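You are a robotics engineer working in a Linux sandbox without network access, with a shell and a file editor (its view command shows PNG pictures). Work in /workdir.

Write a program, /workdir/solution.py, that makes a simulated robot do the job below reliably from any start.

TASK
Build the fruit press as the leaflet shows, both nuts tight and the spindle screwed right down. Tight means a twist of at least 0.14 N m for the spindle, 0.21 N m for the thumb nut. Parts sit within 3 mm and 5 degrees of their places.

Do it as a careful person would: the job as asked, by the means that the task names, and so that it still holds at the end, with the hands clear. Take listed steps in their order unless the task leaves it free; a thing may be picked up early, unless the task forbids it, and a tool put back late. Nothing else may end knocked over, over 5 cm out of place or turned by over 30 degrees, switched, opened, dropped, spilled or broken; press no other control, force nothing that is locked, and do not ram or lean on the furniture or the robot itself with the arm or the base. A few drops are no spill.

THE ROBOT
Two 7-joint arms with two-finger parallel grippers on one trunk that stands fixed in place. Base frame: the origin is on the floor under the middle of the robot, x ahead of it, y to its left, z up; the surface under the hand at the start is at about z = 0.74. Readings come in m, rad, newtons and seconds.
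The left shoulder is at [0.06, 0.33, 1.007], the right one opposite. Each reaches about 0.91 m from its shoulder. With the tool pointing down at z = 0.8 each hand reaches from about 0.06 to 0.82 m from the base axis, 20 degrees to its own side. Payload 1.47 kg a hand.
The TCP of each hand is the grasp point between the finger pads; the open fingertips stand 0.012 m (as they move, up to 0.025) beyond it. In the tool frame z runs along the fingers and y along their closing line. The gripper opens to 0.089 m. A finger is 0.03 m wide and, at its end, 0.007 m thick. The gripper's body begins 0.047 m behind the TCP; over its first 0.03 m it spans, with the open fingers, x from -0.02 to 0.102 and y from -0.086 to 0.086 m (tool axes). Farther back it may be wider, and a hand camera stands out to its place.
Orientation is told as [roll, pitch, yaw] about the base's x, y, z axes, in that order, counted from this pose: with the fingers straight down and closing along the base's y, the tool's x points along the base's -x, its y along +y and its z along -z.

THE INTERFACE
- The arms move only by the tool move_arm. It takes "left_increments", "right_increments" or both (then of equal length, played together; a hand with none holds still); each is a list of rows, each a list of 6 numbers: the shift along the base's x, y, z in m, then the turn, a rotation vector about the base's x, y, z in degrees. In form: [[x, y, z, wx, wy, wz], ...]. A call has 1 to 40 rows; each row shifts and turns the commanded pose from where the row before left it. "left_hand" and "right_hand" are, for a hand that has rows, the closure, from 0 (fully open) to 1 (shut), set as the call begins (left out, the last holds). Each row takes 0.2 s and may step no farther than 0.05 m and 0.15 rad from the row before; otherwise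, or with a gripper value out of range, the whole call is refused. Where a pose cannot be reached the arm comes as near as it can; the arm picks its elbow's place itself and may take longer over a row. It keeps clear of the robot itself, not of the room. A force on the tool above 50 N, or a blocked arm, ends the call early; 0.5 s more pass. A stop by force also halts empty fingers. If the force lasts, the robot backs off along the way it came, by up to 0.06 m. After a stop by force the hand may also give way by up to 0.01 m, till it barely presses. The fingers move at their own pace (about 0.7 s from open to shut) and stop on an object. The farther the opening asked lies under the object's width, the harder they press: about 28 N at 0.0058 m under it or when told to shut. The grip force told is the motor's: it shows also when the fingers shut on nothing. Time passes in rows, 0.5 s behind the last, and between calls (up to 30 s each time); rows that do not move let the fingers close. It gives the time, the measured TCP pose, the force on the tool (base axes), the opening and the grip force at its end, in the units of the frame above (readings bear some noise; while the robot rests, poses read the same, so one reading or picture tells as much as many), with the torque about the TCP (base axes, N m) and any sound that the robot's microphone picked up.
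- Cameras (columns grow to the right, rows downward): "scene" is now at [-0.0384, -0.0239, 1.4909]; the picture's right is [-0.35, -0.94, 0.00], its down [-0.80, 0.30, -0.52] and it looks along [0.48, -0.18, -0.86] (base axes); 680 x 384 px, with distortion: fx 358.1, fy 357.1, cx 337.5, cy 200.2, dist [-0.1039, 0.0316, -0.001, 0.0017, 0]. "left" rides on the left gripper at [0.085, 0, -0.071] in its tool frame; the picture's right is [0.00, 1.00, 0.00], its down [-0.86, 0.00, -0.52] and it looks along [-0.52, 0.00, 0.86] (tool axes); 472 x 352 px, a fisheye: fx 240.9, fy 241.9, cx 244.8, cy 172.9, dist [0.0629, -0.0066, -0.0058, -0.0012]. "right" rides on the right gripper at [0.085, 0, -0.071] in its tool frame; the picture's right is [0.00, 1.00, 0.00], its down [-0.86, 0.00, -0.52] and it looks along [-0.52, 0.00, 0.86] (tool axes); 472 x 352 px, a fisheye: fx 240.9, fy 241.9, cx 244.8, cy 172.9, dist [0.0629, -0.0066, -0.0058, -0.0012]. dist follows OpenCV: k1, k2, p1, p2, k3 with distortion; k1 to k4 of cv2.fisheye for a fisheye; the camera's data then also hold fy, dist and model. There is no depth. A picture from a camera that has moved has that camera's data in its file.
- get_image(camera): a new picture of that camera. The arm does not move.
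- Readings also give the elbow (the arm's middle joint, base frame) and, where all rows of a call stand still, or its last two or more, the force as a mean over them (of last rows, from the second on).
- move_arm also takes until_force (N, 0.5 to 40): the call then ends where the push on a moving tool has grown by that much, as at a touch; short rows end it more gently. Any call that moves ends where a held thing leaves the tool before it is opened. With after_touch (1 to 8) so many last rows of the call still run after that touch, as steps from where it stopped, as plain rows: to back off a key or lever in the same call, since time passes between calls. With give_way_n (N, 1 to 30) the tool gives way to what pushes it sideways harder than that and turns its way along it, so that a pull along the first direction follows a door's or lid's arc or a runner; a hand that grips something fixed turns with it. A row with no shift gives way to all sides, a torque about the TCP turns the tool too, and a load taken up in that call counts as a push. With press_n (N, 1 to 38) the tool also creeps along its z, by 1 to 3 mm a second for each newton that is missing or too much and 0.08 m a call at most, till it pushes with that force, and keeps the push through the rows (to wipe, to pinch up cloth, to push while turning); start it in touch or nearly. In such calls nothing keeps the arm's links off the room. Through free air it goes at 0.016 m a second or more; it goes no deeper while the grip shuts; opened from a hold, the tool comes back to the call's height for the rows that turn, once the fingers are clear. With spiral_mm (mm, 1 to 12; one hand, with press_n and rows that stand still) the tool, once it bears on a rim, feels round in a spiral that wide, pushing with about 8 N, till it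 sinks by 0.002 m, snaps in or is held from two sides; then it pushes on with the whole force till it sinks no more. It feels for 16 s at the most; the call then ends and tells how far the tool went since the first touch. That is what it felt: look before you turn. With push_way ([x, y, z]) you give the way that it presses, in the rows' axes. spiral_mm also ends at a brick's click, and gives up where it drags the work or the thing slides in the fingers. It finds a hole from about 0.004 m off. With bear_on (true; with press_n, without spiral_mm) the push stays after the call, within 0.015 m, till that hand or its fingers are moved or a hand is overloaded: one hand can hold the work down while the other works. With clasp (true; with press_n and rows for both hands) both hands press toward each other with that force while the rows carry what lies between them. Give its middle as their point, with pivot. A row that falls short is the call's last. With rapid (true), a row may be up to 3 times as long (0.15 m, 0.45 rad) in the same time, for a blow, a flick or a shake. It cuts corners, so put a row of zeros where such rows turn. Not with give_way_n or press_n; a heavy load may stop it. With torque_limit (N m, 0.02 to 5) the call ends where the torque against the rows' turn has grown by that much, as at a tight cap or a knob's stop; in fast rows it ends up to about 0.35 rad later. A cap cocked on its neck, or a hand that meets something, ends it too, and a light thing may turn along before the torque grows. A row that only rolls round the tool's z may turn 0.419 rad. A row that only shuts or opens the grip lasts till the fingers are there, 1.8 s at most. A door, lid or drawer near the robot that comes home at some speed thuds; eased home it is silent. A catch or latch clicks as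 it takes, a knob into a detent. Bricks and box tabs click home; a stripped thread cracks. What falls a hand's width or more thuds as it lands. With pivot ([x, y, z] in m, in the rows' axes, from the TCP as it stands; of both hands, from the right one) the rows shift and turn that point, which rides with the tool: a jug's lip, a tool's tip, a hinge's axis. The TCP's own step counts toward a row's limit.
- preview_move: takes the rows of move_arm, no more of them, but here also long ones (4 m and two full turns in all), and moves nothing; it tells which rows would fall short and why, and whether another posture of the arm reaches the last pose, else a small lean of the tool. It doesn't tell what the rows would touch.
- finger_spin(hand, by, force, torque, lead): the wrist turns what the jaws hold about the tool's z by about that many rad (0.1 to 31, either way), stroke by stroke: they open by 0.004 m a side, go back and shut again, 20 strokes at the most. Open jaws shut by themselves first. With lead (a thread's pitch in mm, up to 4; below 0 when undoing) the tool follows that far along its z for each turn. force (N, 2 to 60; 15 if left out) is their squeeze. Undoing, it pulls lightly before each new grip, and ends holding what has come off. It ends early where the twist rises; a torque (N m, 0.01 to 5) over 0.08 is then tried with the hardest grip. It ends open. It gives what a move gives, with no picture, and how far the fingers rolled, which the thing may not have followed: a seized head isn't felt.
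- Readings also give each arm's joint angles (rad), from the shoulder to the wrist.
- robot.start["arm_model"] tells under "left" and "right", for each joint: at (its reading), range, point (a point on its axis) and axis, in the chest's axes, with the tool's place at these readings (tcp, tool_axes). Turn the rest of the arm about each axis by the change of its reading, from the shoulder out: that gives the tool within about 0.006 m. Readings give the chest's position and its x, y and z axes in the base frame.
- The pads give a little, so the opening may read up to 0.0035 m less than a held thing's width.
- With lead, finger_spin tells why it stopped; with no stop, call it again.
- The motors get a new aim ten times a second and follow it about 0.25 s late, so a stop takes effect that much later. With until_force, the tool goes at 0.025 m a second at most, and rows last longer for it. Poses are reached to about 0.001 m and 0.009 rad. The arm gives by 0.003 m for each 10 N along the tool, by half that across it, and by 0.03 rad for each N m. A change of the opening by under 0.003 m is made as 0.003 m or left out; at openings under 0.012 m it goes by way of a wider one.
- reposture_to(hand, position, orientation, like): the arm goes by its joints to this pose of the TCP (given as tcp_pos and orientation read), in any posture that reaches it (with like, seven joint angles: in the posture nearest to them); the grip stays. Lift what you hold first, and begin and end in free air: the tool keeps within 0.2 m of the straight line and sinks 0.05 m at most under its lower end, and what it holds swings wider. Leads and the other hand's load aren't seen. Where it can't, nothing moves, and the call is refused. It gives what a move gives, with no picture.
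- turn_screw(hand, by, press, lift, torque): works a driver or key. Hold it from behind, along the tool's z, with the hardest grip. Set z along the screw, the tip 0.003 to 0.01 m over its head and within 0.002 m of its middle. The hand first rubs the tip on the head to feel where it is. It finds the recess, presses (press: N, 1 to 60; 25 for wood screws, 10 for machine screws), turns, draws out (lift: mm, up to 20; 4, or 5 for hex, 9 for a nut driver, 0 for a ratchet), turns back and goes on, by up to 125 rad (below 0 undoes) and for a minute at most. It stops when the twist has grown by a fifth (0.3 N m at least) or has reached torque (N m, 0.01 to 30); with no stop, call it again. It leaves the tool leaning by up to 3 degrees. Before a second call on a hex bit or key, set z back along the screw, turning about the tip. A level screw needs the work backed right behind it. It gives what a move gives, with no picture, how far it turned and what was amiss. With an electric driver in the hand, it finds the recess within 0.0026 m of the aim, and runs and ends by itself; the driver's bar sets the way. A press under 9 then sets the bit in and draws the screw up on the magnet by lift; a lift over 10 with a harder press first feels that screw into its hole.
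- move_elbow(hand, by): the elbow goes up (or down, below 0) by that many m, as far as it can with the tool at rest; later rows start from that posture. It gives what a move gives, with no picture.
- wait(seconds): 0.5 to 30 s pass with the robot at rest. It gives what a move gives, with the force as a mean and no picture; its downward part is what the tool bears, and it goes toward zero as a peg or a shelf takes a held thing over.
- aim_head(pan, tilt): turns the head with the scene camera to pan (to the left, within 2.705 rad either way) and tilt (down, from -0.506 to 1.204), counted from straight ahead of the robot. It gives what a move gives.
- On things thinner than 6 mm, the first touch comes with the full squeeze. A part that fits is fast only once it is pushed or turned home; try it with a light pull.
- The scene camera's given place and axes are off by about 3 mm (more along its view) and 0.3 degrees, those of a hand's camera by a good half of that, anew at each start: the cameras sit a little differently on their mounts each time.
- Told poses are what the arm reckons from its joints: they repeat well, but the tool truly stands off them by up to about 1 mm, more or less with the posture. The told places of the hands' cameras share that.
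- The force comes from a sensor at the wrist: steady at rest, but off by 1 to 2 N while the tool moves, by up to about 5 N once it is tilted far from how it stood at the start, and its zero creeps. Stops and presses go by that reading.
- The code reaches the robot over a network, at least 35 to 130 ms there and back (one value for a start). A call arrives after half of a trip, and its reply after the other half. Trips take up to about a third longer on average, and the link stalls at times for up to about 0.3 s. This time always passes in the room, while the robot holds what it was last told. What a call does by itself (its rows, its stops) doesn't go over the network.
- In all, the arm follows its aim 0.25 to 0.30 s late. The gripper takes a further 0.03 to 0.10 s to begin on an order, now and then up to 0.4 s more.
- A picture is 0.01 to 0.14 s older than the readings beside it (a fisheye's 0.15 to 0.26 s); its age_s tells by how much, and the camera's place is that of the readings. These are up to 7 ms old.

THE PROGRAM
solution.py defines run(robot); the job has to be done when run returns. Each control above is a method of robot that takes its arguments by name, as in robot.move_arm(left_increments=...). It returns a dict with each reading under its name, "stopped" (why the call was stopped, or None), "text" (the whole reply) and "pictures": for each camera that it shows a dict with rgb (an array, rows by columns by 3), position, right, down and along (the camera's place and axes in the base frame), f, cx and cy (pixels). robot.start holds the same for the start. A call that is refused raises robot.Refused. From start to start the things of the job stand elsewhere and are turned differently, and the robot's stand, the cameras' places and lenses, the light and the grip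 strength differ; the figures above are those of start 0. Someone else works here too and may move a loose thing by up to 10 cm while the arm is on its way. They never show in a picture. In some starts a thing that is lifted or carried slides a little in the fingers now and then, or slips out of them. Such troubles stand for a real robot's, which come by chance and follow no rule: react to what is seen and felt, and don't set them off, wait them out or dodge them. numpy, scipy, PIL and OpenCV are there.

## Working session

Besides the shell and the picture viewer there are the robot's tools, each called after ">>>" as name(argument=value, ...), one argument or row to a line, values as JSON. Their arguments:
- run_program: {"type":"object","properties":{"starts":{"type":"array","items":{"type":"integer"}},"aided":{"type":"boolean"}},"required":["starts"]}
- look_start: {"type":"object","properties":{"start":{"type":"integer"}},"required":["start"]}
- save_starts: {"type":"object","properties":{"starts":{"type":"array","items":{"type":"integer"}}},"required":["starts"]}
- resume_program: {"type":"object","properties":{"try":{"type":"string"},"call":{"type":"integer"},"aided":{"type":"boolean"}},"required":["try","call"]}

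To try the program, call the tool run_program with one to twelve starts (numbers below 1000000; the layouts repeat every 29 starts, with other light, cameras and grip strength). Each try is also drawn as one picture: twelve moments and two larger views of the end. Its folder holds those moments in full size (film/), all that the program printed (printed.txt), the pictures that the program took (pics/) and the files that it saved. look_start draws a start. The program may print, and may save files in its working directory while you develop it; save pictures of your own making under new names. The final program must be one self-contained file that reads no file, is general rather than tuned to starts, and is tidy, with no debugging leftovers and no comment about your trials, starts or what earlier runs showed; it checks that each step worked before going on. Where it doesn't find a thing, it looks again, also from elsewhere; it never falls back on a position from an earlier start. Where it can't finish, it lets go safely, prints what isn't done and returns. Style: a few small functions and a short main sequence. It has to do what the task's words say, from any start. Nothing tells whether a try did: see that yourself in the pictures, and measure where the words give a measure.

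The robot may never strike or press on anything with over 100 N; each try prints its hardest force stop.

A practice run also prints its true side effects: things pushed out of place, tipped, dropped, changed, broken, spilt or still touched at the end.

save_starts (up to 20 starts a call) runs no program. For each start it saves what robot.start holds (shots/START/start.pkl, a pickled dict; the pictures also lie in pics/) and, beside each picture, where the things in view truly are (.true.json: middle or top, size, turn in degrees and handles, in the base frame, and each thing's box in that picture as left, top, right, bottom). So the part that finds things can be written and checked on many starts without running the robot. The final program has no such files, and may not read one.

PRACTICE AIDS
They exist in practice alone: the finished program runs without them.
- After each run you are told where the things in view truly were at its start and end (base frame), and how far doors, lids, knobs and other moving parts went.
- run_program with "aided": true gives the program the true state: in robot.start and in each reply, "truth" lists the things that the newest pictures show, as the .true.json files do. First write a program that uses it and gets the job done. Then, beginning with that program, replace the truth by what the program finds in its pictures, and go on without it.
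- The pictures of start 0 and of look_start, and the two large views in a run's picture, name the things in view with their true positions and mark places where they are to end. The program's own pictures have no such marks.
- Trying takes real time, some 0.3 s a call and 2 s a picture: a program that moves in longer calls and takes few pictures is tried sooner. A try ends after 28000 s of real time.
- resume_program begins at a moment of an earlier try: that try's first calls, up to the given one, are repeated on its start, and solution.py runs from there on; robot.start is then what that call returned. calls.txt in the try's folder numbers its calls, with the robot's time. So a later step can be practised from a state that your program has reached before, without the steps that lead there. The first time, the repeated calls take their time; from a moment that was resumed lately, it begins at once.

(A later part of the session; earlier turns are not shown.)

View /workdir/dev/a.png

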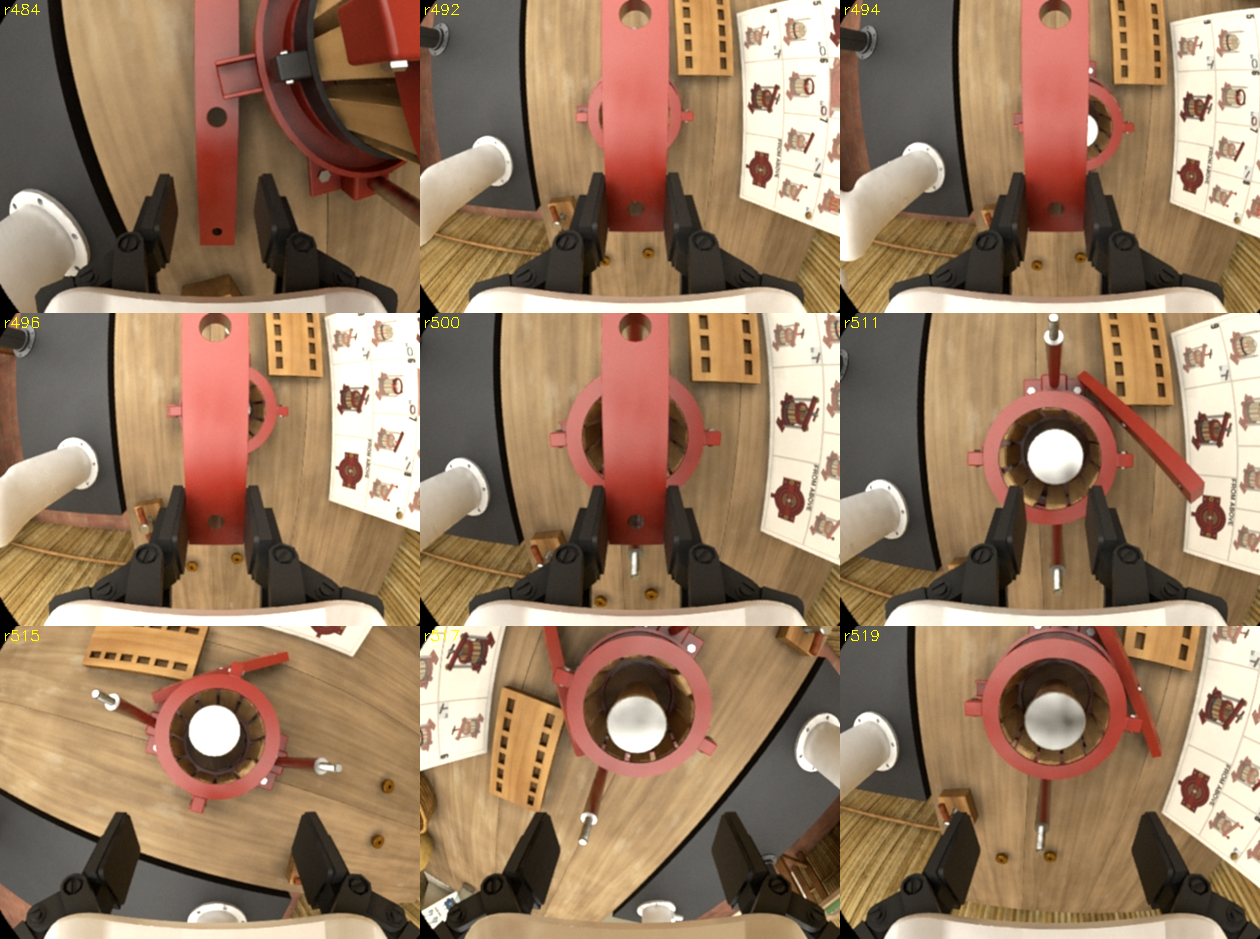

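```bash
cd /workdir; grep -n "crossbar" runs/033_start81/log.txt | head -8 | cut -c1-200; grep -h "in hand crossbar\|hover crossbar" runs/03[0-3]_*/log.txt | cut -c1-120; cat src/search.py src/vision.py
```

```text
6:  30    41s found crossbar 0.99+0.79 [ 297.85 -242.86  748.  ] t0 0.71+0.50 [ 294.98 -255.41  748.  ] t0
152: 481   829s found crossbar 0.99+0.70 [ 296.89 -242.89  748.  ] t0 0.74+0.41 [ 292.45 -262.21  748.  ] t0
153: 481   829s PLAN crossbar base [  0.   0. 184.] r x-25 z3 lean-15 c0.9 tw79/80 st0.14
154: 484   842s hover crossbar 0.77 [-0.34  0.38  0.  ] [ 0.    0.   -0.06]
156: 496   859s in hand crossbar 0.43 foot [ 0.07 -0.27 -1.78] [ 0.01  0.32 -0.14] 
161: 511   886s sits crossbar 0.21 [ 1.5  -0.32 -3.96] [-0.57  0.07  0.11]
162: 519   898s sits crossbar 0.15 [ 0.4   0.03 -1.36] [-0.34 -0.39  0.07]
163:crossbar: it is not as it was left
 503   791s hover crossbar 0.80 [0.39 1.09 0.  ] [ 0.    0.   -0.09]
 513   804s in hand crossbar 0.90 foot [-0.66  1.66 -0.02] [ 0.39 -0.09 -0.18] 
 478   755s hover crossbar 0.81 [0.5 0.3 0. ] [0.   0.   0.04]
 491   771s in hand crossbar 0.83 foot [-0.97 -0.84 -0.45] [0.12 0.26 0.05] 
 604  1016s hover crossbar 0.84 [-0.08  0.19  0.  ] [ 0.    0.   -0.09]
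 614  1029s in hand crossbar 0.71 foot [-0.16 -0.15 -1.69] [0.11 0.64 0.13] 
 460   729s hover crossbar 0.76 [0.45 1.22 0.  ] [ 0.    0.   -0.06]
 473   745s in hand crossbar 0.82 foot [-1.35  0.42 -1.77] [0.23 0.18 0.13] 
 832  1604s hover crossbar 0.71 [ 0.2  -1.03  0.  ] [0.   0.   0.03]
 845  1625s in hand crossbar 0.77 foot [-0.33 -0.55  1.04] [-0.05 -0.03 -0.05] 
 514   847s hover crossbar 0.71 [0.59 1.2  0.  ] [ 0.    0.   -0.09]
 524   860s in hand crossbar 0.86 foot [-0.74 -1.78 -0.84] [0.04 0.11 0.03] 
 515   851s hover crossbar 0.84 [0.86 0.3  0.  ] [ 0.    0.   -0.12]
 525   865s in hand crossbar 0.88 foot [-1.39  1.6   0.12] [ 0.24 -0.03 -0.15] 
 489   787s hover crossbar 0.66 [0.16 1.14 0.  ] [ 0.    0.   -0.07]
 499   800s in hand crossbar 0.84 foot [-1.19 -0.92 -1.84] [ 0.1   0.16 -0.17] 
 569   912s hover crossbar 0.68 [0.83 0.66 0.  ] [ 0.    0.   -0.04]
 579   925s in hand crossbar 0.86 foot [-1.62 -1.36 -1.31] [-0.26  0.02  0.16] 
 748  1308s hover crossbar 0.72 [ 0.53 -0.21  0.  ] [ 0.    0.   -0.14]
 758  1321s in hand crossbar 0.84 foot [-1.12 -1.47 -1.57] [-0.36  0.17 -0.34] 
 480   762s hover crossbar 0.85 [-0.32 -0.53  0.  ] [ 0.    0.   -0.03]
 493   779s in hand crossbar 0.85 foot [-1.19  1.46 -1.4 ] [-0.01 -0.41 -0.08] 
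 525   848s hover crossbar 0.80 [ 1.48 -0.15  0.  ] [ 0.    0.   -0.11]
 538   865s in hand crossbar 0.86 foot [-1.31  0.56 -0.12] [-0.14  0.   -0.11] 
 532   918s hover crossbar 0.66 [1.11 0.74 0.  ] [0.   0.   0.03]
 542   929s in hand crossbar 0.83 foot [-1.65  1.38 -1.86] [-0.23  0.18 -0.12] 
 588  1068s hover crossbar 0.85 [0.4 0.6 0. ] [0.   0.   0.06]
 601  1085s in hand crossbar 0.88 foot [-0.67 -0.72 -0.61] [-0.1   0.13 -0.07] 
 499   851s hover crossbar 0.72 [0.87 0.85 0.  ] [0.   0.   0.03]
 510   863s in hand crossbar 0.95 foot [-0.34 -0.72  0.24] [-0.13 -0.26  0.  ] 
 574  1014s hover crossbar 0.74 [0.2 1.1 0. ] [ 0.    0.   -0.02]
 584  1026s in hand crossbar 0.90 foot [-1.29  1.3  -1.64] [0.11 0.22 0.45] 
 502   887s hover crossbar 0.65 [0.84 1.69 0.  ] [ 0.    0.   -0.02]
 512   899s in hand crossbar 0.91 foot [-1.49  0.67 -0.52] [ 0.18  0.29 -0.11] 
 529   959s hover crossbar 0.62 [0.32 1.67 0.  ] [0.   0.   0.03]
 539   970s in hand crossbar 0.87 foot [-1.68  1.62 -1.2 ] [ 0.22 -0.1   0.23] 
 501   858s hover crossbar 0.82 [0.19 0.72 0.  ] [0.  0.  0.1]
 512   870s in hand crossbar 0.88 foot [-0.2  -0.32  0.28] [-0.02  0.21 -0.07] 
 516   902s hover crossbar 0.77 [ 0.22 -0.06  0.  ] [ 0.    0.   -0.03]
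 529   916s in hand crossbar 0.91 foot [-0.14  0.3  -0.63] [-0.11  0.57  0.04] 
 492   882s hover crossbar 0.82 [ 0.95 -0.25  0.  ] [ 0.    0.   -0.04]
 505   901s in hand crossbar 0.94 foot [-0.87 -1.56 -0.73] [-0.33 -0.04 -0.39] 
 511   879s hover crossbar 0.90 [-0.62  0.82  0.  ] [0.   0.   0.07]
 524   895s in hand crossbar 0.80 foot [ 0.08  1.15 -0.45] [ 0.04 -0.14 -0.09] 
 593  1152s hover crossbar 0.07 [ 0.   -4.22  0.  ] [ 0.    0.   -0.41]
 614  1193s hover crossbar 0.56 [-0.46  2.68  0.  ] [0. 0. 0.]
 627  1207s in hand crossbar 0.95 foot [-1.29  1.63 -1.68] [ 0.26 -0.04 -0.08] 
 511   893s hover crossbar 0.85 [0.25 1.01 0.  ] [0.   0.   0.02]
 523   908s in hand crossbar 0.85 foot [-0.14 -1.68 -0.09] [-0.21  0.18 -0.05] 
 778  1482s hover crossbar 0.78 [-0.03  0.79  0.  ] [ 0.    0.   -0.07]
 799  1522s hover crossbar 0.78 [-0.02 -0.25  0.  ] [0.   0.   0.04]
 809  1534s in hand crossbar 0.89 foot [ 0.12 -0.24 -0.8 ] [-0.48  0.15  0.02] 
 513   920s hover crossbar 0.64 [ 1.24 -1.16  0.  ] [ 0.    0.   -0.08]
 523   935s in hand crossbar 0.96 foot [-1.99 -1.47 -1.23] [-0.32 -0.23 -0.25] 
 685  1290s hover crossbar 0.78 [-0.33 -0.23  0.  ] [ 0.    0.   -0.02]
 695  1308s in hand crossbar 0.84 foot [ 2.51 -0.38 -0.55] [-0.16 -0.2  -0.04] 
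 488   852s hover crossbar 0.83 [-0.25  1.03  0.  ] [0.   0.   0.04]
 500   867s in hand crossbar 0.81 foot [-0.05  1.22 -1.27] [-0.03  0.52  0.34] 
 520   879s hover crossbar 0.74 [-0.38 -0.09  0.  ] [ 0.    0.   -0.05]
 533   893s in hand crossbar 0.65 foot [-0.31  1.58 -1.51] [ 0.15 -0.03 -0.16] 
 586  1022s hover crossbar 0.74 [ 0.18 -0.17  0.  ] [ 0.    0.   -0.08]
 599  1037s in hand crossbar 0.72 foot [-1.02 -0.96 -0.78] [-0.24 -0.34  0.19] 
 484   842s hover crossbar 0.77 [-0.34  0.38  0.  ] [ 0.    0.   -0.06]
 496   859s in hand crossbar 0.43 foot [ 0.07 -0.27 -1.78] [ 0.01  0.32 -0.14] 
 558   967s hover crossbar 0.36 [ 1.07 -0.12  0.  ] [ 0.    0.   -0.46]
 531   910s hover crossbar 0.68 [-0.39 -1.73  0.  ] [0.   0.   0.11]
 544   930s in hand crossbar 0.88 foot [-1.39  1.23 -1.01] [ 0.4  -0.   -0.13] 
 492   837s hover crossbar 0.72 [-0.34  0.09  0.  ] [0.   0.   0.03]
 503   852s in hand crossbar 0.87 foot [-3.18 -0.76 -0.66] [-0.13 -0.31  0.33] 
 534  1026s hover crossbar 0.83 [-0.17 -0.03  0.  ] [0.   0.   0.01]
 547  1042s in hand crossbar 0.83 foot [-0.56  0.52 -0.48] [ 0.07  0.13 -0.2 ] 


def top_view(views, masks, grid, colour):
    """Likeness to a colour and the edges' doubled direction on a level grid, over all views."""
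    (low, high), likeness, edges, total = np.reshape(colour, (-1, 1, 1, 3, 2)).transpose(4, 0, 1, 2, 3), 0, 0, 0.02
    for view, mask in zip(views, masks):
        pixels, way = view.project(grid), view.pose[:3, 3] - grid
        weight = view.sample(pixels, mask) * (0.1 * way[..., 2] / np.linalg.norm(way, axis=-1) ** 3) ** 1.5
        tones = view.sample(pixels, view.tones)
        down, across = np.gradient(tones * (1.5, 1.5, 1), axis=(0, 1))
        square = ((down + 1j * across) ** 2).sum(-1)
        likeness += weight * np.clip(np.minimum(tones - low, high - tones) / (0.06, 0.08, 0.2) + 0.5, 0, 1).prod(-1).max(0)
        edges += weight * square / (np.abs(square) + 0.05 ** 2)
        total += weight
    return likeness / total, edges / total


def stencils(shape, rest, step):
    """For each level of a shape seen from above: its height, where its colour and its edges lie."""
    sky = np.array([0, 0, 99.0])
    points, ways = shape.edges(apply(inverse(rest), sky), step / 2)
    points, ways = apply(rest, points), ways @ rest[:3, :3].T
    lifted = apply(inverse(rest), points[:, None] + np.outer(np.arange(3, 40, 3) * MM, (0, 0, 1)))
    top = (np.abs(ways[:, 2]) < 0.7) & (shape.distance(lifted)[:, 0] > 0.15 * MM) & (shape.distance(lifted).min(1) > 0)
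    points, ways = points[top], ways[top]
    span = int(np.hypot(*points[:, :2].T).max() / step) + 6
    patch = table_grid((-span * step,) * 2, ((span + 0.5) * step,) * 2, step) * (1, 1, 0)
    levels, found = np.round(points[:, 2] / (7 * MM)), []
    for level in [level for level in set(levels) if np.mean(levels == level) > 0.05]:
        here, height = levels == level, points[levels == level, 2].mean()
        below, above = (shape.distance(apply(inverse(rest), patch + (0, 0, height + z))) for z in (-MM, 12 * MM))
        edges = np.zeros(below.shape, complex)
        np.add.at(edges, tuple((points[here, :2] / step + span).round().astype(int).T), -(ways[here] @ (1, -1j, 0)) ** 2)
        inner, outer = (below < 0) & (above > 0), (below > 3 * MM) & (below < 9 * MM)
        found.append((height, here.mean() * (inner / max(1, inner.sum()) - outer / outer.sum()), edges / len(points)))
    return found


def search(views, shape, colour, rest, yaws, low, high, others=(), count=3, step=2 * MM):
    """The poses on the table where a shape's colour and edges show best, with their scores."""
    grid, masks = table_grid(low, high, step), [view.clear(others) for view in views]
    scores = np.zeros((len(yaws), *grid.shape[:2]), np.float32)
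    for height, paint, rim in stencils(shape, rest, step):
        likeness, edges = top_view(views, masks, grid + (0, 0, height), colour)
        for score, yaw in zip(scores, yaws):
            turn = cv2.getRotationMatrix2D((len(rim) // 2,) * 2, float(yaw), 1)
            turned = rim * np.exp(-2j * np.radians(yaw))
            for layer, kernel in ((likeness, paint / 2), (edges.real, turned.real), (edges.imag, -turned.imag)):
                kernel = cv2.warpAffine(np.float32(kernel), turn, kernel.shape)
                score += cv2.filter2D(np.float32(layer), -1, kernel, borderType=cv2.BORDER_CONSTANT)
    best, turn, found = scores.max(0), scores.argmax(0), []
    for _ in range(count):
        at = np.unravel_index(best.argmax(), best.shape)
        found.append((float(best[at]), frame(grid[at], (0, 0, yaws[turn[at]])) @ rest))
        best[np.linalg.norm(grid - grid[at], axis=-1) < 0.02] = -1
    return found


def leaflet_foot(views, low, high, step=4 * MM):
    """The middle of the edge that the leaflet stands on, facing away from the robot."""
    grid = table_grid(low, high, step)
    paper = top_view(views, [view.clear() for view in views], grid, PAPER)[0] > 0.5
    blobs = cv2.findContours(np.uint8(paper), cv2.RETR_EXTERNAL, cv2.CHAIN_APPROX_NONE)[0]
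    corners = cv2.approxPolyDP(cv2.convexHull(max(blobs, key=cv2.contourArea)), 3, True)[:, 0]
    corners = grid[corners[:, 1], corners[:, 0]]
    sides = [(a, b) for a, b in zip(corners, np.roll(corners, 1, 0)) if abs(a[1] - b[1]) > 0.15]
    a, b = sorted(min(sides, key=lambda side: side[0][0] + side[1][0]), key=lambda corner: corner[1])
    return frame((a + b) / 2, (0, 0, bearing_of(b - a) - 90))


# ---------------------------------------------------------------- pictures

def table_grid(low, high, step):
    xs, ys = np.meshgrid(np.arange(low[0], high[0], step), np.arange(low[1], high[1], step), indexing="ij")
    return np.stack([xs, ys, 0 * xs + TABLE_Z], -1)


class View:
    """A picture with its camera. `blockers` are the (shape, pose) pairs that ride in front of it."""

    def __init__(self, picture, mount, blockers):
        self.lens, self.mount, self.blockers, self.tool = picture, mount, blockers, blockers[0][1]
        self.told = frame(picture["position"])
        axes = np.array([picture[name] for name in ("right", "down", "along")]).T
        self.told[:3, :3] = Rotation.from_matrix(axes).as_matrix()
        self.image = cv2.GaussianBlur(picture["rgb"].astype(np.float32), (0, 0), 0.6)
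        self.images = [self.image]
        red, green, blue = np.moveaxis(np.log(self.image + 6), -1, 0)
        self.tones = np.stack([red - green, blue - green, green], -1)
        pixels = self.project(table_grid((0.25, -0.75), (0.85, 0.4), 0.01))
        self.tones -= np.median(self.sample(pixels, self.tones)[self.sample(pixels, self.clear()) > 0.5], 0)

    @property
    def pose(self):
        return self.told @ self.mount

    def project(self, points, camera=None):
        x, y, z = np.moveaxis(apply(inverse(self.pose if camera is None else camera), points), -1, 0)
        radius = np.hypot(x, y) + 1e-9
        angle = np.minimum(np.arctan2(radius, z), 1.3)
        scale = angle * np.polyval([*self.lens["dist"][::-1], 1], angle ** 2) / radius
        return np.stack([self.lens["cx"] + self.lens["f"] * x * scale, self.lens["cy"] + self.lens["fy"] * y * scale], -1)

    def inside(self, pixels, margin=6):
        return np.all((pixels > margin) & (pixels < np.subtract(self.image.shape[1::-1], margin)), -1)

    def sample(self, pixels, image):
        return cv2.remap(image, pixels.astype(np.float32), None, cv2.INTER_LINEAR, borderMode=cv2.BORDER_CONSTANT)

    def clear(self, others=()):
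        """A mask of the pixels that show neither the hand nor one of the other bodies."""
        mask = np.pad(np.ones(np.subtract(self.image.shape[:2], 8), np.float32), 4)
        for shape, pose in [*self.blockers, *others]:
            for solid in [solid for solid in shape.solids if solid.distance(apply(inverse(pose), [self.pose[:3, 3]])) > 0.03]:
                pixels = self.project(apply(pose, solid.edges(np.ones(3), 5 * MM)[0]))
                if not solid.hole and self.inside(pixels).any():
                    cv2.fillConvexPoly(mask, cv2.convexHull(np.int32(pixels[self.inside(pixels, -40)] + 0.5)), 0)
        return cv2.erode(mask, np.ones((3, 3)))

    def outline(self, shape, pose, others, step):
        """The edge points of a shape that this picture should show, in the shape's own frame."""
        eye = self.pose[:3, 3]
        points, ways = shape.edges(apply(inverse(pose), eye), step)
        keep = self.inside(self.project(apply(pose, points)))
        keep[keep] = ~hidden(eye, apply(pose, points[keep]), [(shape, pose), *self.blockers, *others])
        return points[keep], ways[keep]

    def nearest_edges(self, pixels, normals, reach):
        """For each pixel, how far along its normal an edge lies in all images, and how clear it is."""
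        offsets = np.arange(-reach - 1, reach + 1.1, 0.5)
        line = pixels[:, None] + offsets[:, None] * normals[:, None]
        along = normals[:, None, ::-1] * (1, -1)
        profile = np.mean([[self.sample(line + side * along, image) for image in self.images] for side in (-1.2, 0, 1.2)], 0)
        slopes = np.linalg.norm(profile[:, :, 2:] - profile[:, :, :-2], axis=-1) / (profile.mean((2, 3))[..., None] + 30)
        slope = 1 / np.mean(1 / (slopes + 1e-4), 0)
        before, here, after = slope[:, :-2], slope[:, 1:-1], slope[:, 2:]
        peaks = np.where((here >= before) & (here > after), here, 0)
        best = np.argmax(np.sqrt(peaks) * np.exp(-(offsets[2:-2] / reach) ** 2), axis=1)
        before, here, after, peak = (a[np.arange(len(best)), best] for a in (before, here, after, peaks))
        between = np.clip(0.25 * (before - after) / np.minimum(before - 2 * here + after, -1e-6), -0.25, 0.25)
        return offsets[2:-2][best] + between, np.clip((peak - 0.02) / 0.06, 0, 1)


def adjust(views, shape, model, spread, others, start, reaches):
    """Find the values for which model(view, values), a pose and a camera, lays a shape's edges on
    those in the pictures. Returns them and how well the edges that fix them show, from 0 to 1."""
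    values, step = np.array(start, float), np.linalg.norm(shape.high - shape.low) / 70
    outlines = [(view, *view.outline(shape, model(view, values)[0], others, step)) for view in views]
    outlines = [outline for outline in outlines if len(outline[1]) > 5]
    if not outlines:
        return values, 0.0

    def pixels_of(view, points, change=0):
        pose, camera = model(view, values + change)
        return view.project(apply(pose, points), camera)

    for reach in reaches:
        rows = []
        for view, points, ways in outlines:
            pixels = pixels_of(view, points)
            normals = (pixels_of(view, points + ways * step) - pixels)[:, ::-1] * (1, -1)
            spacing = np.linalg.norm(normals, axis=1, keepdims=True) + 1e-9
            normals /= spacing
            slopes = [((pixels_of(view, points, change / 100) - pixels) * normals).sum(1) * 100 for change in np.diag(spread)]
            rows.append(np.column_stack([*view.nearest_edges(pixels, normals, reach), np.minimum(spacing, 2), *slopes]))
        gaps, clarity, share, slopes = np.split(np.vstack(rows), [1, 2, 3], axis=1)
        change, so_far, prior = np.zeros((len(spread), 1)), (values / np.maximum(spread, 1e-9))[:, None], np.eye(len(spread))
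        for _ in range(6):
            weighted = slopes * share * clarity / (1 + ((gaps - slopes @ change) / (0.3 * reach)) ** 2)
            change = np.linalg.solve(weighted.T @ slopes + prior, weighted.T @ gaps - so_far)
        values = values + change[:, 0] * spread
    leverage = (share * slopes @ np.linalg.inv(slopes.T @ (share * slopes) + prior) * slopes).sum(1, keepdims=True)
    return values, float(np.average(clarity * np.exp(-(gaps - slopes @ change) ** 2), weights=leverage + 1e-12))


def nudged(pose, values, pivot):
    """A pose shifted (mm) and turned (degrees) in the axes of a pivot."""
    return pivot @ frame(values[:3] * MM, values[3:6]) @ inverse(pivot) @ pose


def fit(views, shape, pose, others, spread, pivot=np.eye(4), starts=((0,) * 6,), reaches=(4, 3, 2, 1.5, 1.5)):
    """The pose near the given one that matches the pictures best, and how well it does. `spread` tells how
    far it may be off along and about the axes of the pivot, a frame within the shape."""
    pivot = pose @ pivot
    tries = [adjust(views, shape, lambda view, v: (nudged(pose, v, pivot), view.pose), spread, others, start, reaches)
             for start in starts]
    values, match = max(tries, key=lambda found: found[1] + 0.06 * (found is tries[0]))
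    return nudged(pose, values, pivot), match
```

```bash
cd /workdir; cat src/plan.py
```

```text
# ---------------------------------------------------------------- things and how to hold them

APPROACH = 55 * MM
UPRIGHT = np.eye(4)


@dataclasses.dataclass(eq=False)
class Grip:
    """The tool's pose in a part's frame, the part's width there, how awkward it is, and if it serves to fit the part."""
    pose: np.ndarray
    width: float
    cost: float
    firm: bool = True

    @property
    def shut(self):
        return round(self.width, 3)

    @property
    def wide(self):
        return round(self.width + 14 * MM, 3)

    @property
    def loose(self):
        return round(self.width + 4 * MM, 3)


def pinch(width, x, z, lean, bearing=0, cost=0.0):
    """A grip whose fingers point at (x, 0) and whose lowest corner is at the height z, in mm."""
    tip = np.array([x, 0, z + 15 * abs(np.sin(np.radians(lean)))]) * MM
    return Grip(backed(aimed(tip, bearing, lean), finger_reach(width * MM)), width * MM, cost + (lean / 45) ** 2)


def regripped(turn, grip):
    return Grip(turn @ grip.pose, grip.width, grip.cost)


def overturned(grip):
    """The same grip with the camera on the other side."""
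    return Grip(grip.pose @ yawed(180), grip.width, grip.cost + 1.5)


def turned(degrees, grip, out=0):
    """A grip moved out along the part's y, in mm, and then turned about its z."""
    return regripped(yawed(degrees) @ frame((0, out * MM, 0)), grip)


def stave_grip(x, z, lean):
    """A grip on a stave's top, the cheaper the more of the pads bears on it."""
    grip = pinch(12, x, z, lean)
    across, _, along = apply(inverse(grip.pose), np.mgrid[-10.5:11, 0:1, 70.5:107].reshape(3, -1).T * MM).T
    grip.cost += 300 / max(1, np.sum((np.abs(across) < 15 * MM) & (along < finger_reach(grip.width))))
    return grip


def flat_grips(width, height, slants, turn, cost):
    """Grips, from (lean, z) pairs, on a part that lies with its axis at a height. Slanting ones can stand it up."""
    return [turned(turn, pinch(width, height - 1.7 - 15 * np.cos(np.radians(lean)), z, -lean, 0, cost)) for lean, z in slants]


LEANS = range(-45, 46, 15)
SLANTS = [(35, 80), (45, 80), (55, 80), *itertools.product((70, 90), (10, 40, 70))]
PLATE_GRIPS = [pinch(24, 0, 17, lean) for lean in LEANS]
BLOCK_GRIPS = [pinch(44, -lean / 5, 100, lean) for lean in LEANS] + flat_grips(44, 12, ((55, 95), (70, 50), (90, 50)), 0, 2)
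BLOCK_GRIPS += [regripped(flipped(BLOCK), grip) for grip in BLOCK_GRIPS if tilt_of(grip.pose) > 40]
STAVE_GRIPS = [stave_grip(x - lean / 4.5, z - abs(lean) / 20, lean) for lean in (-15, 0, 15) for x in range(-8, 9, 4) for z in (99, 93, 87)]
STAVE_GRIPS += [turned(90, pinch(22, -lean / 4.5, 87, lean, cost=2)) for lean in (-15, 0, 15)]
STAVE_GRIPS += flat_grips(12, 11, SLANTS, 0, 5) + [dataclasses.replace(grip, firm=False) for grip in flat_grips(22, 6, SLANTS, 90, 5)]
LUG_GRIPS = [pinch(14, 83 - lean / 10, 1.5, side * lean, 90 - 90 * side, (lean / 20) ** 2) for lean in range(5, 31, 5) for side in (-1, 1)]
RIM_GRIPS = [turned(angle, pinch(18.3, -lean / 4, 9 - abs(lean) / 5, lean, bearing), 57)
             for angle in range(0, 180, 30) for lean in range(-30, 31, 15) for bearing in (0, 180)]
WALL_GRIPS = [turned(angle, pinch(4, -lean / 4, 3, lean, bearing, 3), 64.5)
              for angle in (0, 45, 135) for lean in range(-30, 31, 15) for bearing in (0, 180)]
BAR_GRIPS = [pinch(32, x, 3, lean, cost=abs(x) / 30) for x in (-50, -25, 0, 25, 50) for lean in LEANS]
NUT_GRIPS = [pinch(29.5, 0, 4 - abs(lean) / 20, lean, cost=abs(lean) / 15) for lean in LEANS]
NUT_GRIPS += [pinch(29.5, -1.5, 1.7, -45, cost=4), regripped(flipped(NUT), pinch(29.5, 8, 1.7, -45, cost=4))]
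HANDLE_GRIPS = [regripped(frame((x * MM, 0, 57.5 * MM), (90, 0, 0)), pinch(13.6, 0, z, lean, bearing, 13 + max(z, -5)))
                for x in (-33, 33) for lean, z in ((0, -5), (0, -3), (-18, -7), (18, -7)) for bearing in (0, 180)]
SHAFT_GRIPS = [grip for roll in (83, 90, 97) for grip in flat_grips(13.5, 9.4, ((55, 8), (64, 11), (84, 5), (84, 17)), roll, 1)]
SHAFT_GRIPS += [regripped(flipped(SPINDLE), grip) for roll in (84, 96) for grip in flat_grips(13.5, 7.5, [(42, 38)], roll, 3)]
SPINDLE_GRIPS = [pinch(24, 0, 47, 0), *SHAFT_GRIPS, *map(overturned, SHAFT_GRIPS), *HANDLE_GRIPS]


@dataclasses.dataclass(eq=False)
class Thing:
    """Something on the table. It looks the same turned by `period` degrees about its z, and may rest in several ways."""
    name: str
    shape: Shape
    colour: tuple = None
    period: int = 360
    grips: list = ()
    rests: list = (UPRIGHT,)
    pose: np.ndarray = None

    @property
    def middle(self):
        return frame(self.shape.middle)

    @property
    def fallen(self):
        return self.pose is None or abs(self.pose[2, 2]) < 0.95

    def twins(self):
        flips = [UPRIGHT, flipped(STAVE)] if self.shape is STAVE else [UPRIGHT]
        return [yawed(angle) @ flip for angle in range(0, 360, self.period) for flip in flips]


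@dataclasses.dataclass(eq=False)
class Seat:
    """Poses for a part in the frame of an anchor, and how far it slides down into them."""
    anchor: Thing
    places: list
    depth: float
    threaded: bool = False


def overhang(tool, thing, held):
    """How far a held thing sticks out level from the line that the fingers close on. It may swing down about that line."""
    across = np.cross(tool[:3, 1], (0, 0, 1))
    lever = across @ (tool @ inverse(held) @ thing.middle - tool)[:3, 3]
    return across * np.clip(3 * lever, -0.15, 0.15) * (abs(lever) > 0.02 and tilt_of(tool @ inverse(held)) > 150)


class Bench:
    """What is known of the table, and the hands that work at it."""

    def __init__(self, robot):
        latest = dict(robot.start)
        self.right, self.left = self.hands = [Hand(robot, side, latest) for side in ("right", "left")]
        self.busy, self.mishaps = self.left, []
        self.table = Thing("table", None, pose=UPRIGHT)
        self.leaflet = Thing("leaflet", LEAFLET)
        self.base = Thing("base", BASE, RED, 1)
        self.rack = Thing("rack", RACK, PALE_WOOD, 180)
        self.holder = Thing("holder", HOLDER, PALE_WOOD, 180)
        self.plate = Thing("plate", PLATE, DARK_WOOD, 15, PLATE_GRIPS)
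        self.block = Thing("block", BLOCK, STEEL, 15, BLOCK_GRIPS, [UPRIGHT, *FALLEN_BLOCK])
        self.staves = [Thing("stave", STAVE, BRIGHT_WOOD, 180, STAVE_GRIPS, [UPRIGHT, *FALLEN_STAVE]) for _ in POCKETS]
        self.black_hoop = Thing("black hoop", BLACK_HOOP, BLACK, 180, LUG_GRIPS + WALL_GRIPS)
        self.red_hoop = Thing("red hoop", RED_HOOP, RED, 180, RIM_GRIPS)
        self.bar = Thing("crossbar", BAR, RED, 180, BAR_GRIPS)
        self.nuts = [Thing("thumb nut", NUT, BRASS, 15, NUT_GRIPS, [UPRIGHT, *FALLEN_NUT]) for _ in range(2)]
        self.spindle = Thing("spindle", SPINDLE, STEEL + HANDLE, 180, SPINDLE_GRIPS,
                             [shifted(UPRIGHT, z=4 * MM), *LYING_SPINDLE, flipped(SPINDLE)])
        self.things = [self.leaflet, self.base, self.rack, *self.staves, self.black_hoop, self.red_hoop, self.bar,
                       self.block, self.plate, self.holder, *self.nuts, self.spindle]

    @property
    def area(self):
        """The corners of the part of the table that the parts lie on."""
        if self.base.pose is None:
            return np.array([(0.25, -0.6), (0.75, 0.2)])
        return self.base.pose[:2, 3] + [(-0.24, -0.67), (0.42, 0.55)]

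    def bodies(self, *but):
        return [(thing.shape, thing.pose) for thing in self.things if thing.pose is not None and thing not in but]

    def racked(self):
        """The staves that stand in the rack."""
        return [stave for stave in self.staves if stave.pose is not None
                and any(apart(stave.pose, self.rack.pose @ pocket) < 5 * MM for pocket in POCKETS)]

    def strays(self, things):
        """Those of the things that have come to lie on or beside the press."""
        return [thing for thing in things if thing.pose is not None and thing not in self.racked()
                and np.linalg.norm((thing.pose @ thing.middle - self.base.pose)[:2, 3]) < 0.15]

    def looks(self, thing):
        """The shape to look for, which for the rack includes its staves, and the bodies that may hide it."""
        if thing is not self.rack:
            return thing.shape, self.bodies(thing)
        places = [inverse(thing.pose) @ stave.pose for stave in self.racked()] if thing.pose is not None else POCKETS
        staves = [Solid(*sizes, place[:3, 3] / MM) for place in places for sizes in STAVE_SIZES]
        return Shape(*RACK.solids, *staves), self.bodies(thing, *self.racked())

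    def put(self, thing, pose):
        """Note a thing's pose. The rack's staves go with it."""
        if thing is self.rack:
            for stave, pocket in zip(self.staves, POCKETS) if thing.pose is None else ():
                stave.pose = pose @ pocket
            for stave in self.racked() if thing.pose is not None else ():
                stave.pose = pose @ inverse(thing.pose) @ stave.pose
        thing.pose = pose

    def clearance(self, points, *but):
        """How far each point is, seen from above, from all things but the named ones."""
        return KDTree(np.vstack([apply(pose, shape.points)[:, :2] for shape, pose in self.bodies(*but)])).query(points[:, :2])[0]

    def free_spots(self, thing, rest):
        """Points on the table for a thing turned as given: roomy, near the press and well apart."""
        spots = table_grid(*self.base.pose[:2, 3] + [(-0.125, -0.45), (0.16, 0.4)], 0.025).reshape(-1, 3)
        lack, found = 0.04 + np.ptp(apply(rest, thing.shape.points)[:, :2], axis=0).max() / 2 - self.clearance(spots, thing), []
        for spot in spots[np.argsort(np.linalg.norm(spots - apply(self.base.pose, (0.05, 0, 0)), axis=1) + 8 * np.maximum(lack, 0))]:
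            if all(np.linalg.norm(spot - other) > 0.06 for other in found):
                found.append(spot)
        return found[:8]

    def table_stops(self, thing):
        """Seats on the table for a thing, in the ways it can rest."""
        rests = {STAVE: [UPRIGHT, *FALLEN_STAVE[:2]], BLOCK: [UPRIGHT, FALLEN_BLOCK[0]], SPINDLE: [LYING_SPINDLE[0], UPRIGHT],
                 NUT: [UPRIGHT, shifted(FALLEN_NUT[1], z=8 * MM)]}.get(thing.shape, [UPRIGHT])
        for rest in rests:
            turn = thing.period if rest is UPRIGHT or thing.shape is STAVE else 360
            for spot, yaw in itertools.product(self.free_spots(thing, rest), range(0, turn, 45)):
                if gap(thing.shape, place := frame(spot, (0, 0, yaw)) @ rest, self.bodies(thing)) > 8 * MM:
                    yield Seat(self.table, [place], 0)

    def stopovers(self, thing):
        """Seats where a thing can be put down for a new grip."""
        if thing.shape is STAVE and not thing.fallen:
            empty = [pocket for pocket in POCKETS if all(apart(stave.pose, self.rack.pose @ pocket) > 5 * MM for stave in self.racked())]
            empty.sort(key=lambda pocket: apart(self.rack.pose @ pocket, self.base.pose))
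            yield from (Seat(self.rack, [pocket], 11 * MM) for pocket in empty[:6])
        yield from self.table_stops(thing)

    def room(self, hand, tool, opening, *but):
        """How far gripper and forearm stay from the table, the wall at its right end and all things but the named ones."""
        shape, bodies, forearm = gripper(opening), self.bodies(*but), hand.forearm(tool)
        _, right, low = apply(tool, shape.points).min(0)
        arm = [other.distance(apply(inverse(pose), forearm), 0.08).min() - 0.055
               for other, pose in bodies if pose[2, 3] + other.middle[2] + other.radius > forearm[:, 2].min() - 0.08]
        return min(gap(shape, tool, bodies), *arm, 8 * (low - TABLE_Z), right - self.area[0, 1] + 0.06)

    def sky(self, tool, load=None):
        """The pose above a tool's at which it and its load, a (thing, grip pose) pair, pass over everything."""
        low = apply(tool, gripper(0.02).points)[:, 2].min()
        if load:
            low = min(low, apply(tool @ inverse(load[1]), load[0].shape.points)[:, 2].min()) - np.linalg.norm(overhang(tool, *load))
        high = max(TABLE_Z + 0.214, *(pose[2, 3] + shape.high[2] for shape, pose in self.bodies(self.leaflet, load and load[0])), 0)
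        return shifted(tool, z=max(0, high + 15 * MM - low))

    def descent(self, hand, tool, load=None):
        """The poses from a tool's sky straight down to it."""
        drop = (self.sky(tool, load) - tool)[2, 3]
        return [hand.within_reach(shifted(tool, z=z)) for z in np.linspace(drop, 0, int(drop / 0.02 + 0.99) + 1)]


# ---------------------------------------------------------------- choosing a way

@dataclasses.dataclass
class Plan:
    hand: Hand
    thing: Thing
    grip: Grip
    pick: np.ndarray
    lift: list
    seat: Seat
    place: np.ndarray
    cost: float

    @property
    def goal(self):
        return self.seat.anchor.pose @ self.place


def strain(hand, tool):
    """How awkward a tool pose is for an arm. Infinite where it cannot take it."""
    stretch, twist = hand.wrist(tool)
    spread = np.linalg.norm((apply(tool, (0, 0, -0.247)) - hand.shoulder)[:2])
    beside = np.linalg.norm((apply(tool, [(0.09, 0, -0.08), (0, 0, -0.2)]) - hand.shoulder * (1, -1, 1))[:, :2], axis=1).min()
    if not 0.125 < stretch < FULL_STRETCH + 0.5 * MM or abs(twist) > 155 or spread < 0.19 or beside < 0.225 or tilt_of(tool) > 65:
        return np.inf
    return (twist / 180) ** 4 + (tilt_of(tool) / 90) ** 2 + max(0, stretch - 0.6) * 10 + max(0, 0.24 - stretch) * 10


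def way_up(bench, hand, tool, load, aside=(0, 0)):
    """The poses from a tool's up to its sky, or None if the gripper or its load would touch something."""
    thing, grip = load

    def room_for_load(pose):
        return gap(thing.shape, pose @ inverse(grip.pose), bench.bodies(thing))

    rise, slack, path = bench.sky(tool, (thing, grip.pose))[2, 3] - tool[2, 3], min(0, room_for_load(tool)) - 1.5 * MM, []
    for height in [*(z for z in np.r_[4, 13, 27, 46, 70:300:20] * MM if z < rise), rise]:
        pose = shifted(hand.within_reach(shifted(tool, *aside, 1.15 * height)), z=-0.15 * height)
        if room_for_load(pose) < min(3 * MM, np.linalg.norm((pose - tool)[:2, 3]) + slack) or bench.room(hand, pose, grip.loose, thing) < -0.5 * MM:
            return None
        path.append(pose)
    return path


def crowding(room):
    return np.inf if room < -0.5 * MM else 3 * max(0, 1 - room / (10 * MM)) ** 2


@functools.cache
def starts(hand, thing, grip):
    """The twins of a thing at which an arm can take it by a grip, as (strain, twin) pairs."""
    pairs = [(strain(hand, thing.pose @ twin @ grip.pose), number) for number, twin in enumerate(thing.twins)]
    return [pair for pair in pairs if pair[0] < np.inf]


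@functools.cache
def ends(hand, thing, grip, seat):
    """The places and twins in a seat at which an arm can hold a thing by a grip, with the strain."""
    found = []
    for place, twin in itertools.product(range(len(seat.places)), range(len(thing.twins))) if grip.firm or not seat.depth else ():
        tool = seat.anchor.pose @ seat.places[place] @ thing.twins[twin] @ grip.pose
        if (cost := strain(hand, tool)) < np.inf and hand.wrist(shifted(tool, z=seat.depth + 5 * MM))[0] < FULL_STRETCH + 0.5 * MM:
            found.append((cost, (place, twin)))
    return found


@functools.cache
def picking(bench, hand, thing, grip, twin):
    """How crowded a grip on a thing is, the tool's pose for it and the way up from there."""
    tool = thing.pose @ thing.twins[twin] @ grip.pose
    room = bench.room(hand, tool, grip.shut - 3 * MM, thing)
    for pose in [tool, backed(tool, 0.02), *bench.descent(hand, backed(tool, APPROACH))[::-1]]:
        room = min(room, bench.room(hand, pose, grip.wide, thing)) if crowding(room) < np.inf else room
    asides = [(0, 0)] + [around(size, angle)[:2] for size in (0.025, 0.05) for angle in range(0, 360, 45)]
    if crowding(room) < np.inf and gap(gripper(grip.wide), tool, [(thing.shape, thing.pose)]) > 0.5 * MM:
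        for aside in asides if thing.shape is BAR or tilt_of(thing.pose) < 170 else asides[:1]:
            if lift := way_up(bench, hand, tool, (thing, grip), aside):
                return crowding(room), tool, lift
    return np.inf, None, None


@functools.cache
def placing(bench, hand, thing, grip, seat, end):
    """How crowded it is to hold a thing in a seat."""
    tool = seat.anchor.pose @ seat.places[end[0]] @ thing.twins[end[1]] @ grip.pose
    cost = crowding(min(bench.room(hand, tool, opening, thing) for opening in (grip.shut, grip.loose)))
    vacant = cost < np.inf and gap(thing.shape, tool @ inverse(grip.pose), bench.bodies(thing, seat.anchor)) > -4 * MM
    return cost if vacant and way_up(bench, hand, tool, (thing, grip)) else np.inf


def choose(bench, things, seat, kind):
    """The easiest way to bring one of the things, which are like `kind`, straight into a seat, or None."""
    options, best = [], None
    for thing, hand, grip in itertools.product(things, bench.hands, kind.grips):
        cost = grip.cost + 0.8 * (hand is not bench.busy) + 0.6 * sum(bench.mishaps.count(choice) for choice in (hand, grip))
        cost -= 6 * np.linalg.norm(thing.pose[:3, 3] - bench.right.shoulder) * (len(things) > 1)
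        options += [(cost + first + last, hand, grip, thing, twin, end)
                    for first, twin in starts(hand, thing, grip) for last, end in ends(hand, kind, grip, seat)]
    for cost, hand, grip, thing, twin, end in sorted(options, key=lambda option: option[0]):
        least = best.cost if best else np.inf
        if cost < least and (cost := cost + placing(bench, hand, kind, grip, seat, end)) < least:
            extra, tool, lift = picking(bench, hand, thing, grip, twin)
            if cost + extra < least:
                best = Plan(hand, thing, grip, tool, lift, seat, seat.places[end[0]] @ kind.twins[end[1]], cost + extra)
    return best


def next_leg(bench, things, seat):
    """The first leg of a way into a seat, with as few stopovers for a new grip as can be, two at most."""
    for cached in (starts, ends, picking, placing):
        cached.cache_clear()
    if not things:
        raise Trouble("it is lost")
    kind, onward = min(things, key=lambda thing: thing.fallen), {seat: 0}
    if plan := choose(bench, things, seat, kind):
        return plan
    stops = {stop: dataclasses.replace(kind, pose=stop.anchor.pose @ stop.places[0]) for stop in bench.stopovers(kind)}
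    for _ in range(2):
        goals, onward, plans = sorted(onward.items(), key=lambda goal: goal[1]), {}, []
        for stop, moved in stops.items():
            costs = (later + leg.cost for goal, later in goals if (leg := choose(bench, [moved], goal, kind)))
            if len(plans) < 6 and (cost := next(costs, None)) is not None:
                onward[stop] = cost
                plans += filter(None, [choose(bench, things, stop, kind)])
        if plans:
            return min(plans, key=lambda plan: plan.cost + onward[plan.seat])
    raise Trouble("there is no way to grip it")


def ways_out(bench, thing):
    """Ways to draw a thing toward a free spot with the fingertips, as (hand, tool pose, shift)."""
    start, others, spots = thing.pose, bench.bodies(thing), bench.free_spots(thing, thing.pose)
    middle, least = apply(start, thing.shape.middle), min(gap(thing.shape, start, others), 0) - 2 * MM
    ways = [way for way in np.array([around(0.06, bearing_of(start[:3, 2]) + angle) for angle in range(0, 360, 15)])
            if np.all((middle + way)[:2] > np.minimum(middle[:2], bench.area[0] + 0.08))
            and all(gap(thing.shape, shifted(start, *way * share), others) > least for share in (0.1, 0.3, 0.6, 1))]
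    ways.sort(key=lambda way: np.linalg.norm(middle + way - spots, axis=1).min())

    def clear(hand, tool):
        return strain(hand, tool) < np.inf and all(bench.room(hand, pose, 0, thing) > 2 * MM for pose in bench.descent(hand, tool)[::-1])

    for along in (0, -0.75, 0.75):
        top = middle + start[:3, 2] * along * thing.shape.radius + (0, 0, 5 * MM)
        tools = [(hand, frame(top, (0, 0, bearing)) @ pinch(0, -13 * np.sign(lean), 0, lean).pose)
                 for hand in bench.hands for bearing in range(0, 360, 15) for lean in range(-45, 46, 15)]
        tools = sorted((choice for choice in tools if clear(*choice)), key=lambda choice: strain(*choice))
        for way, (hand, tool) in itertools.product(ways, tools[:20]):
            if all(clear(hand, shifted(tool, *way * share)) for share in (1, 0.7, 0.35)):
                yield hand, tool, way
```

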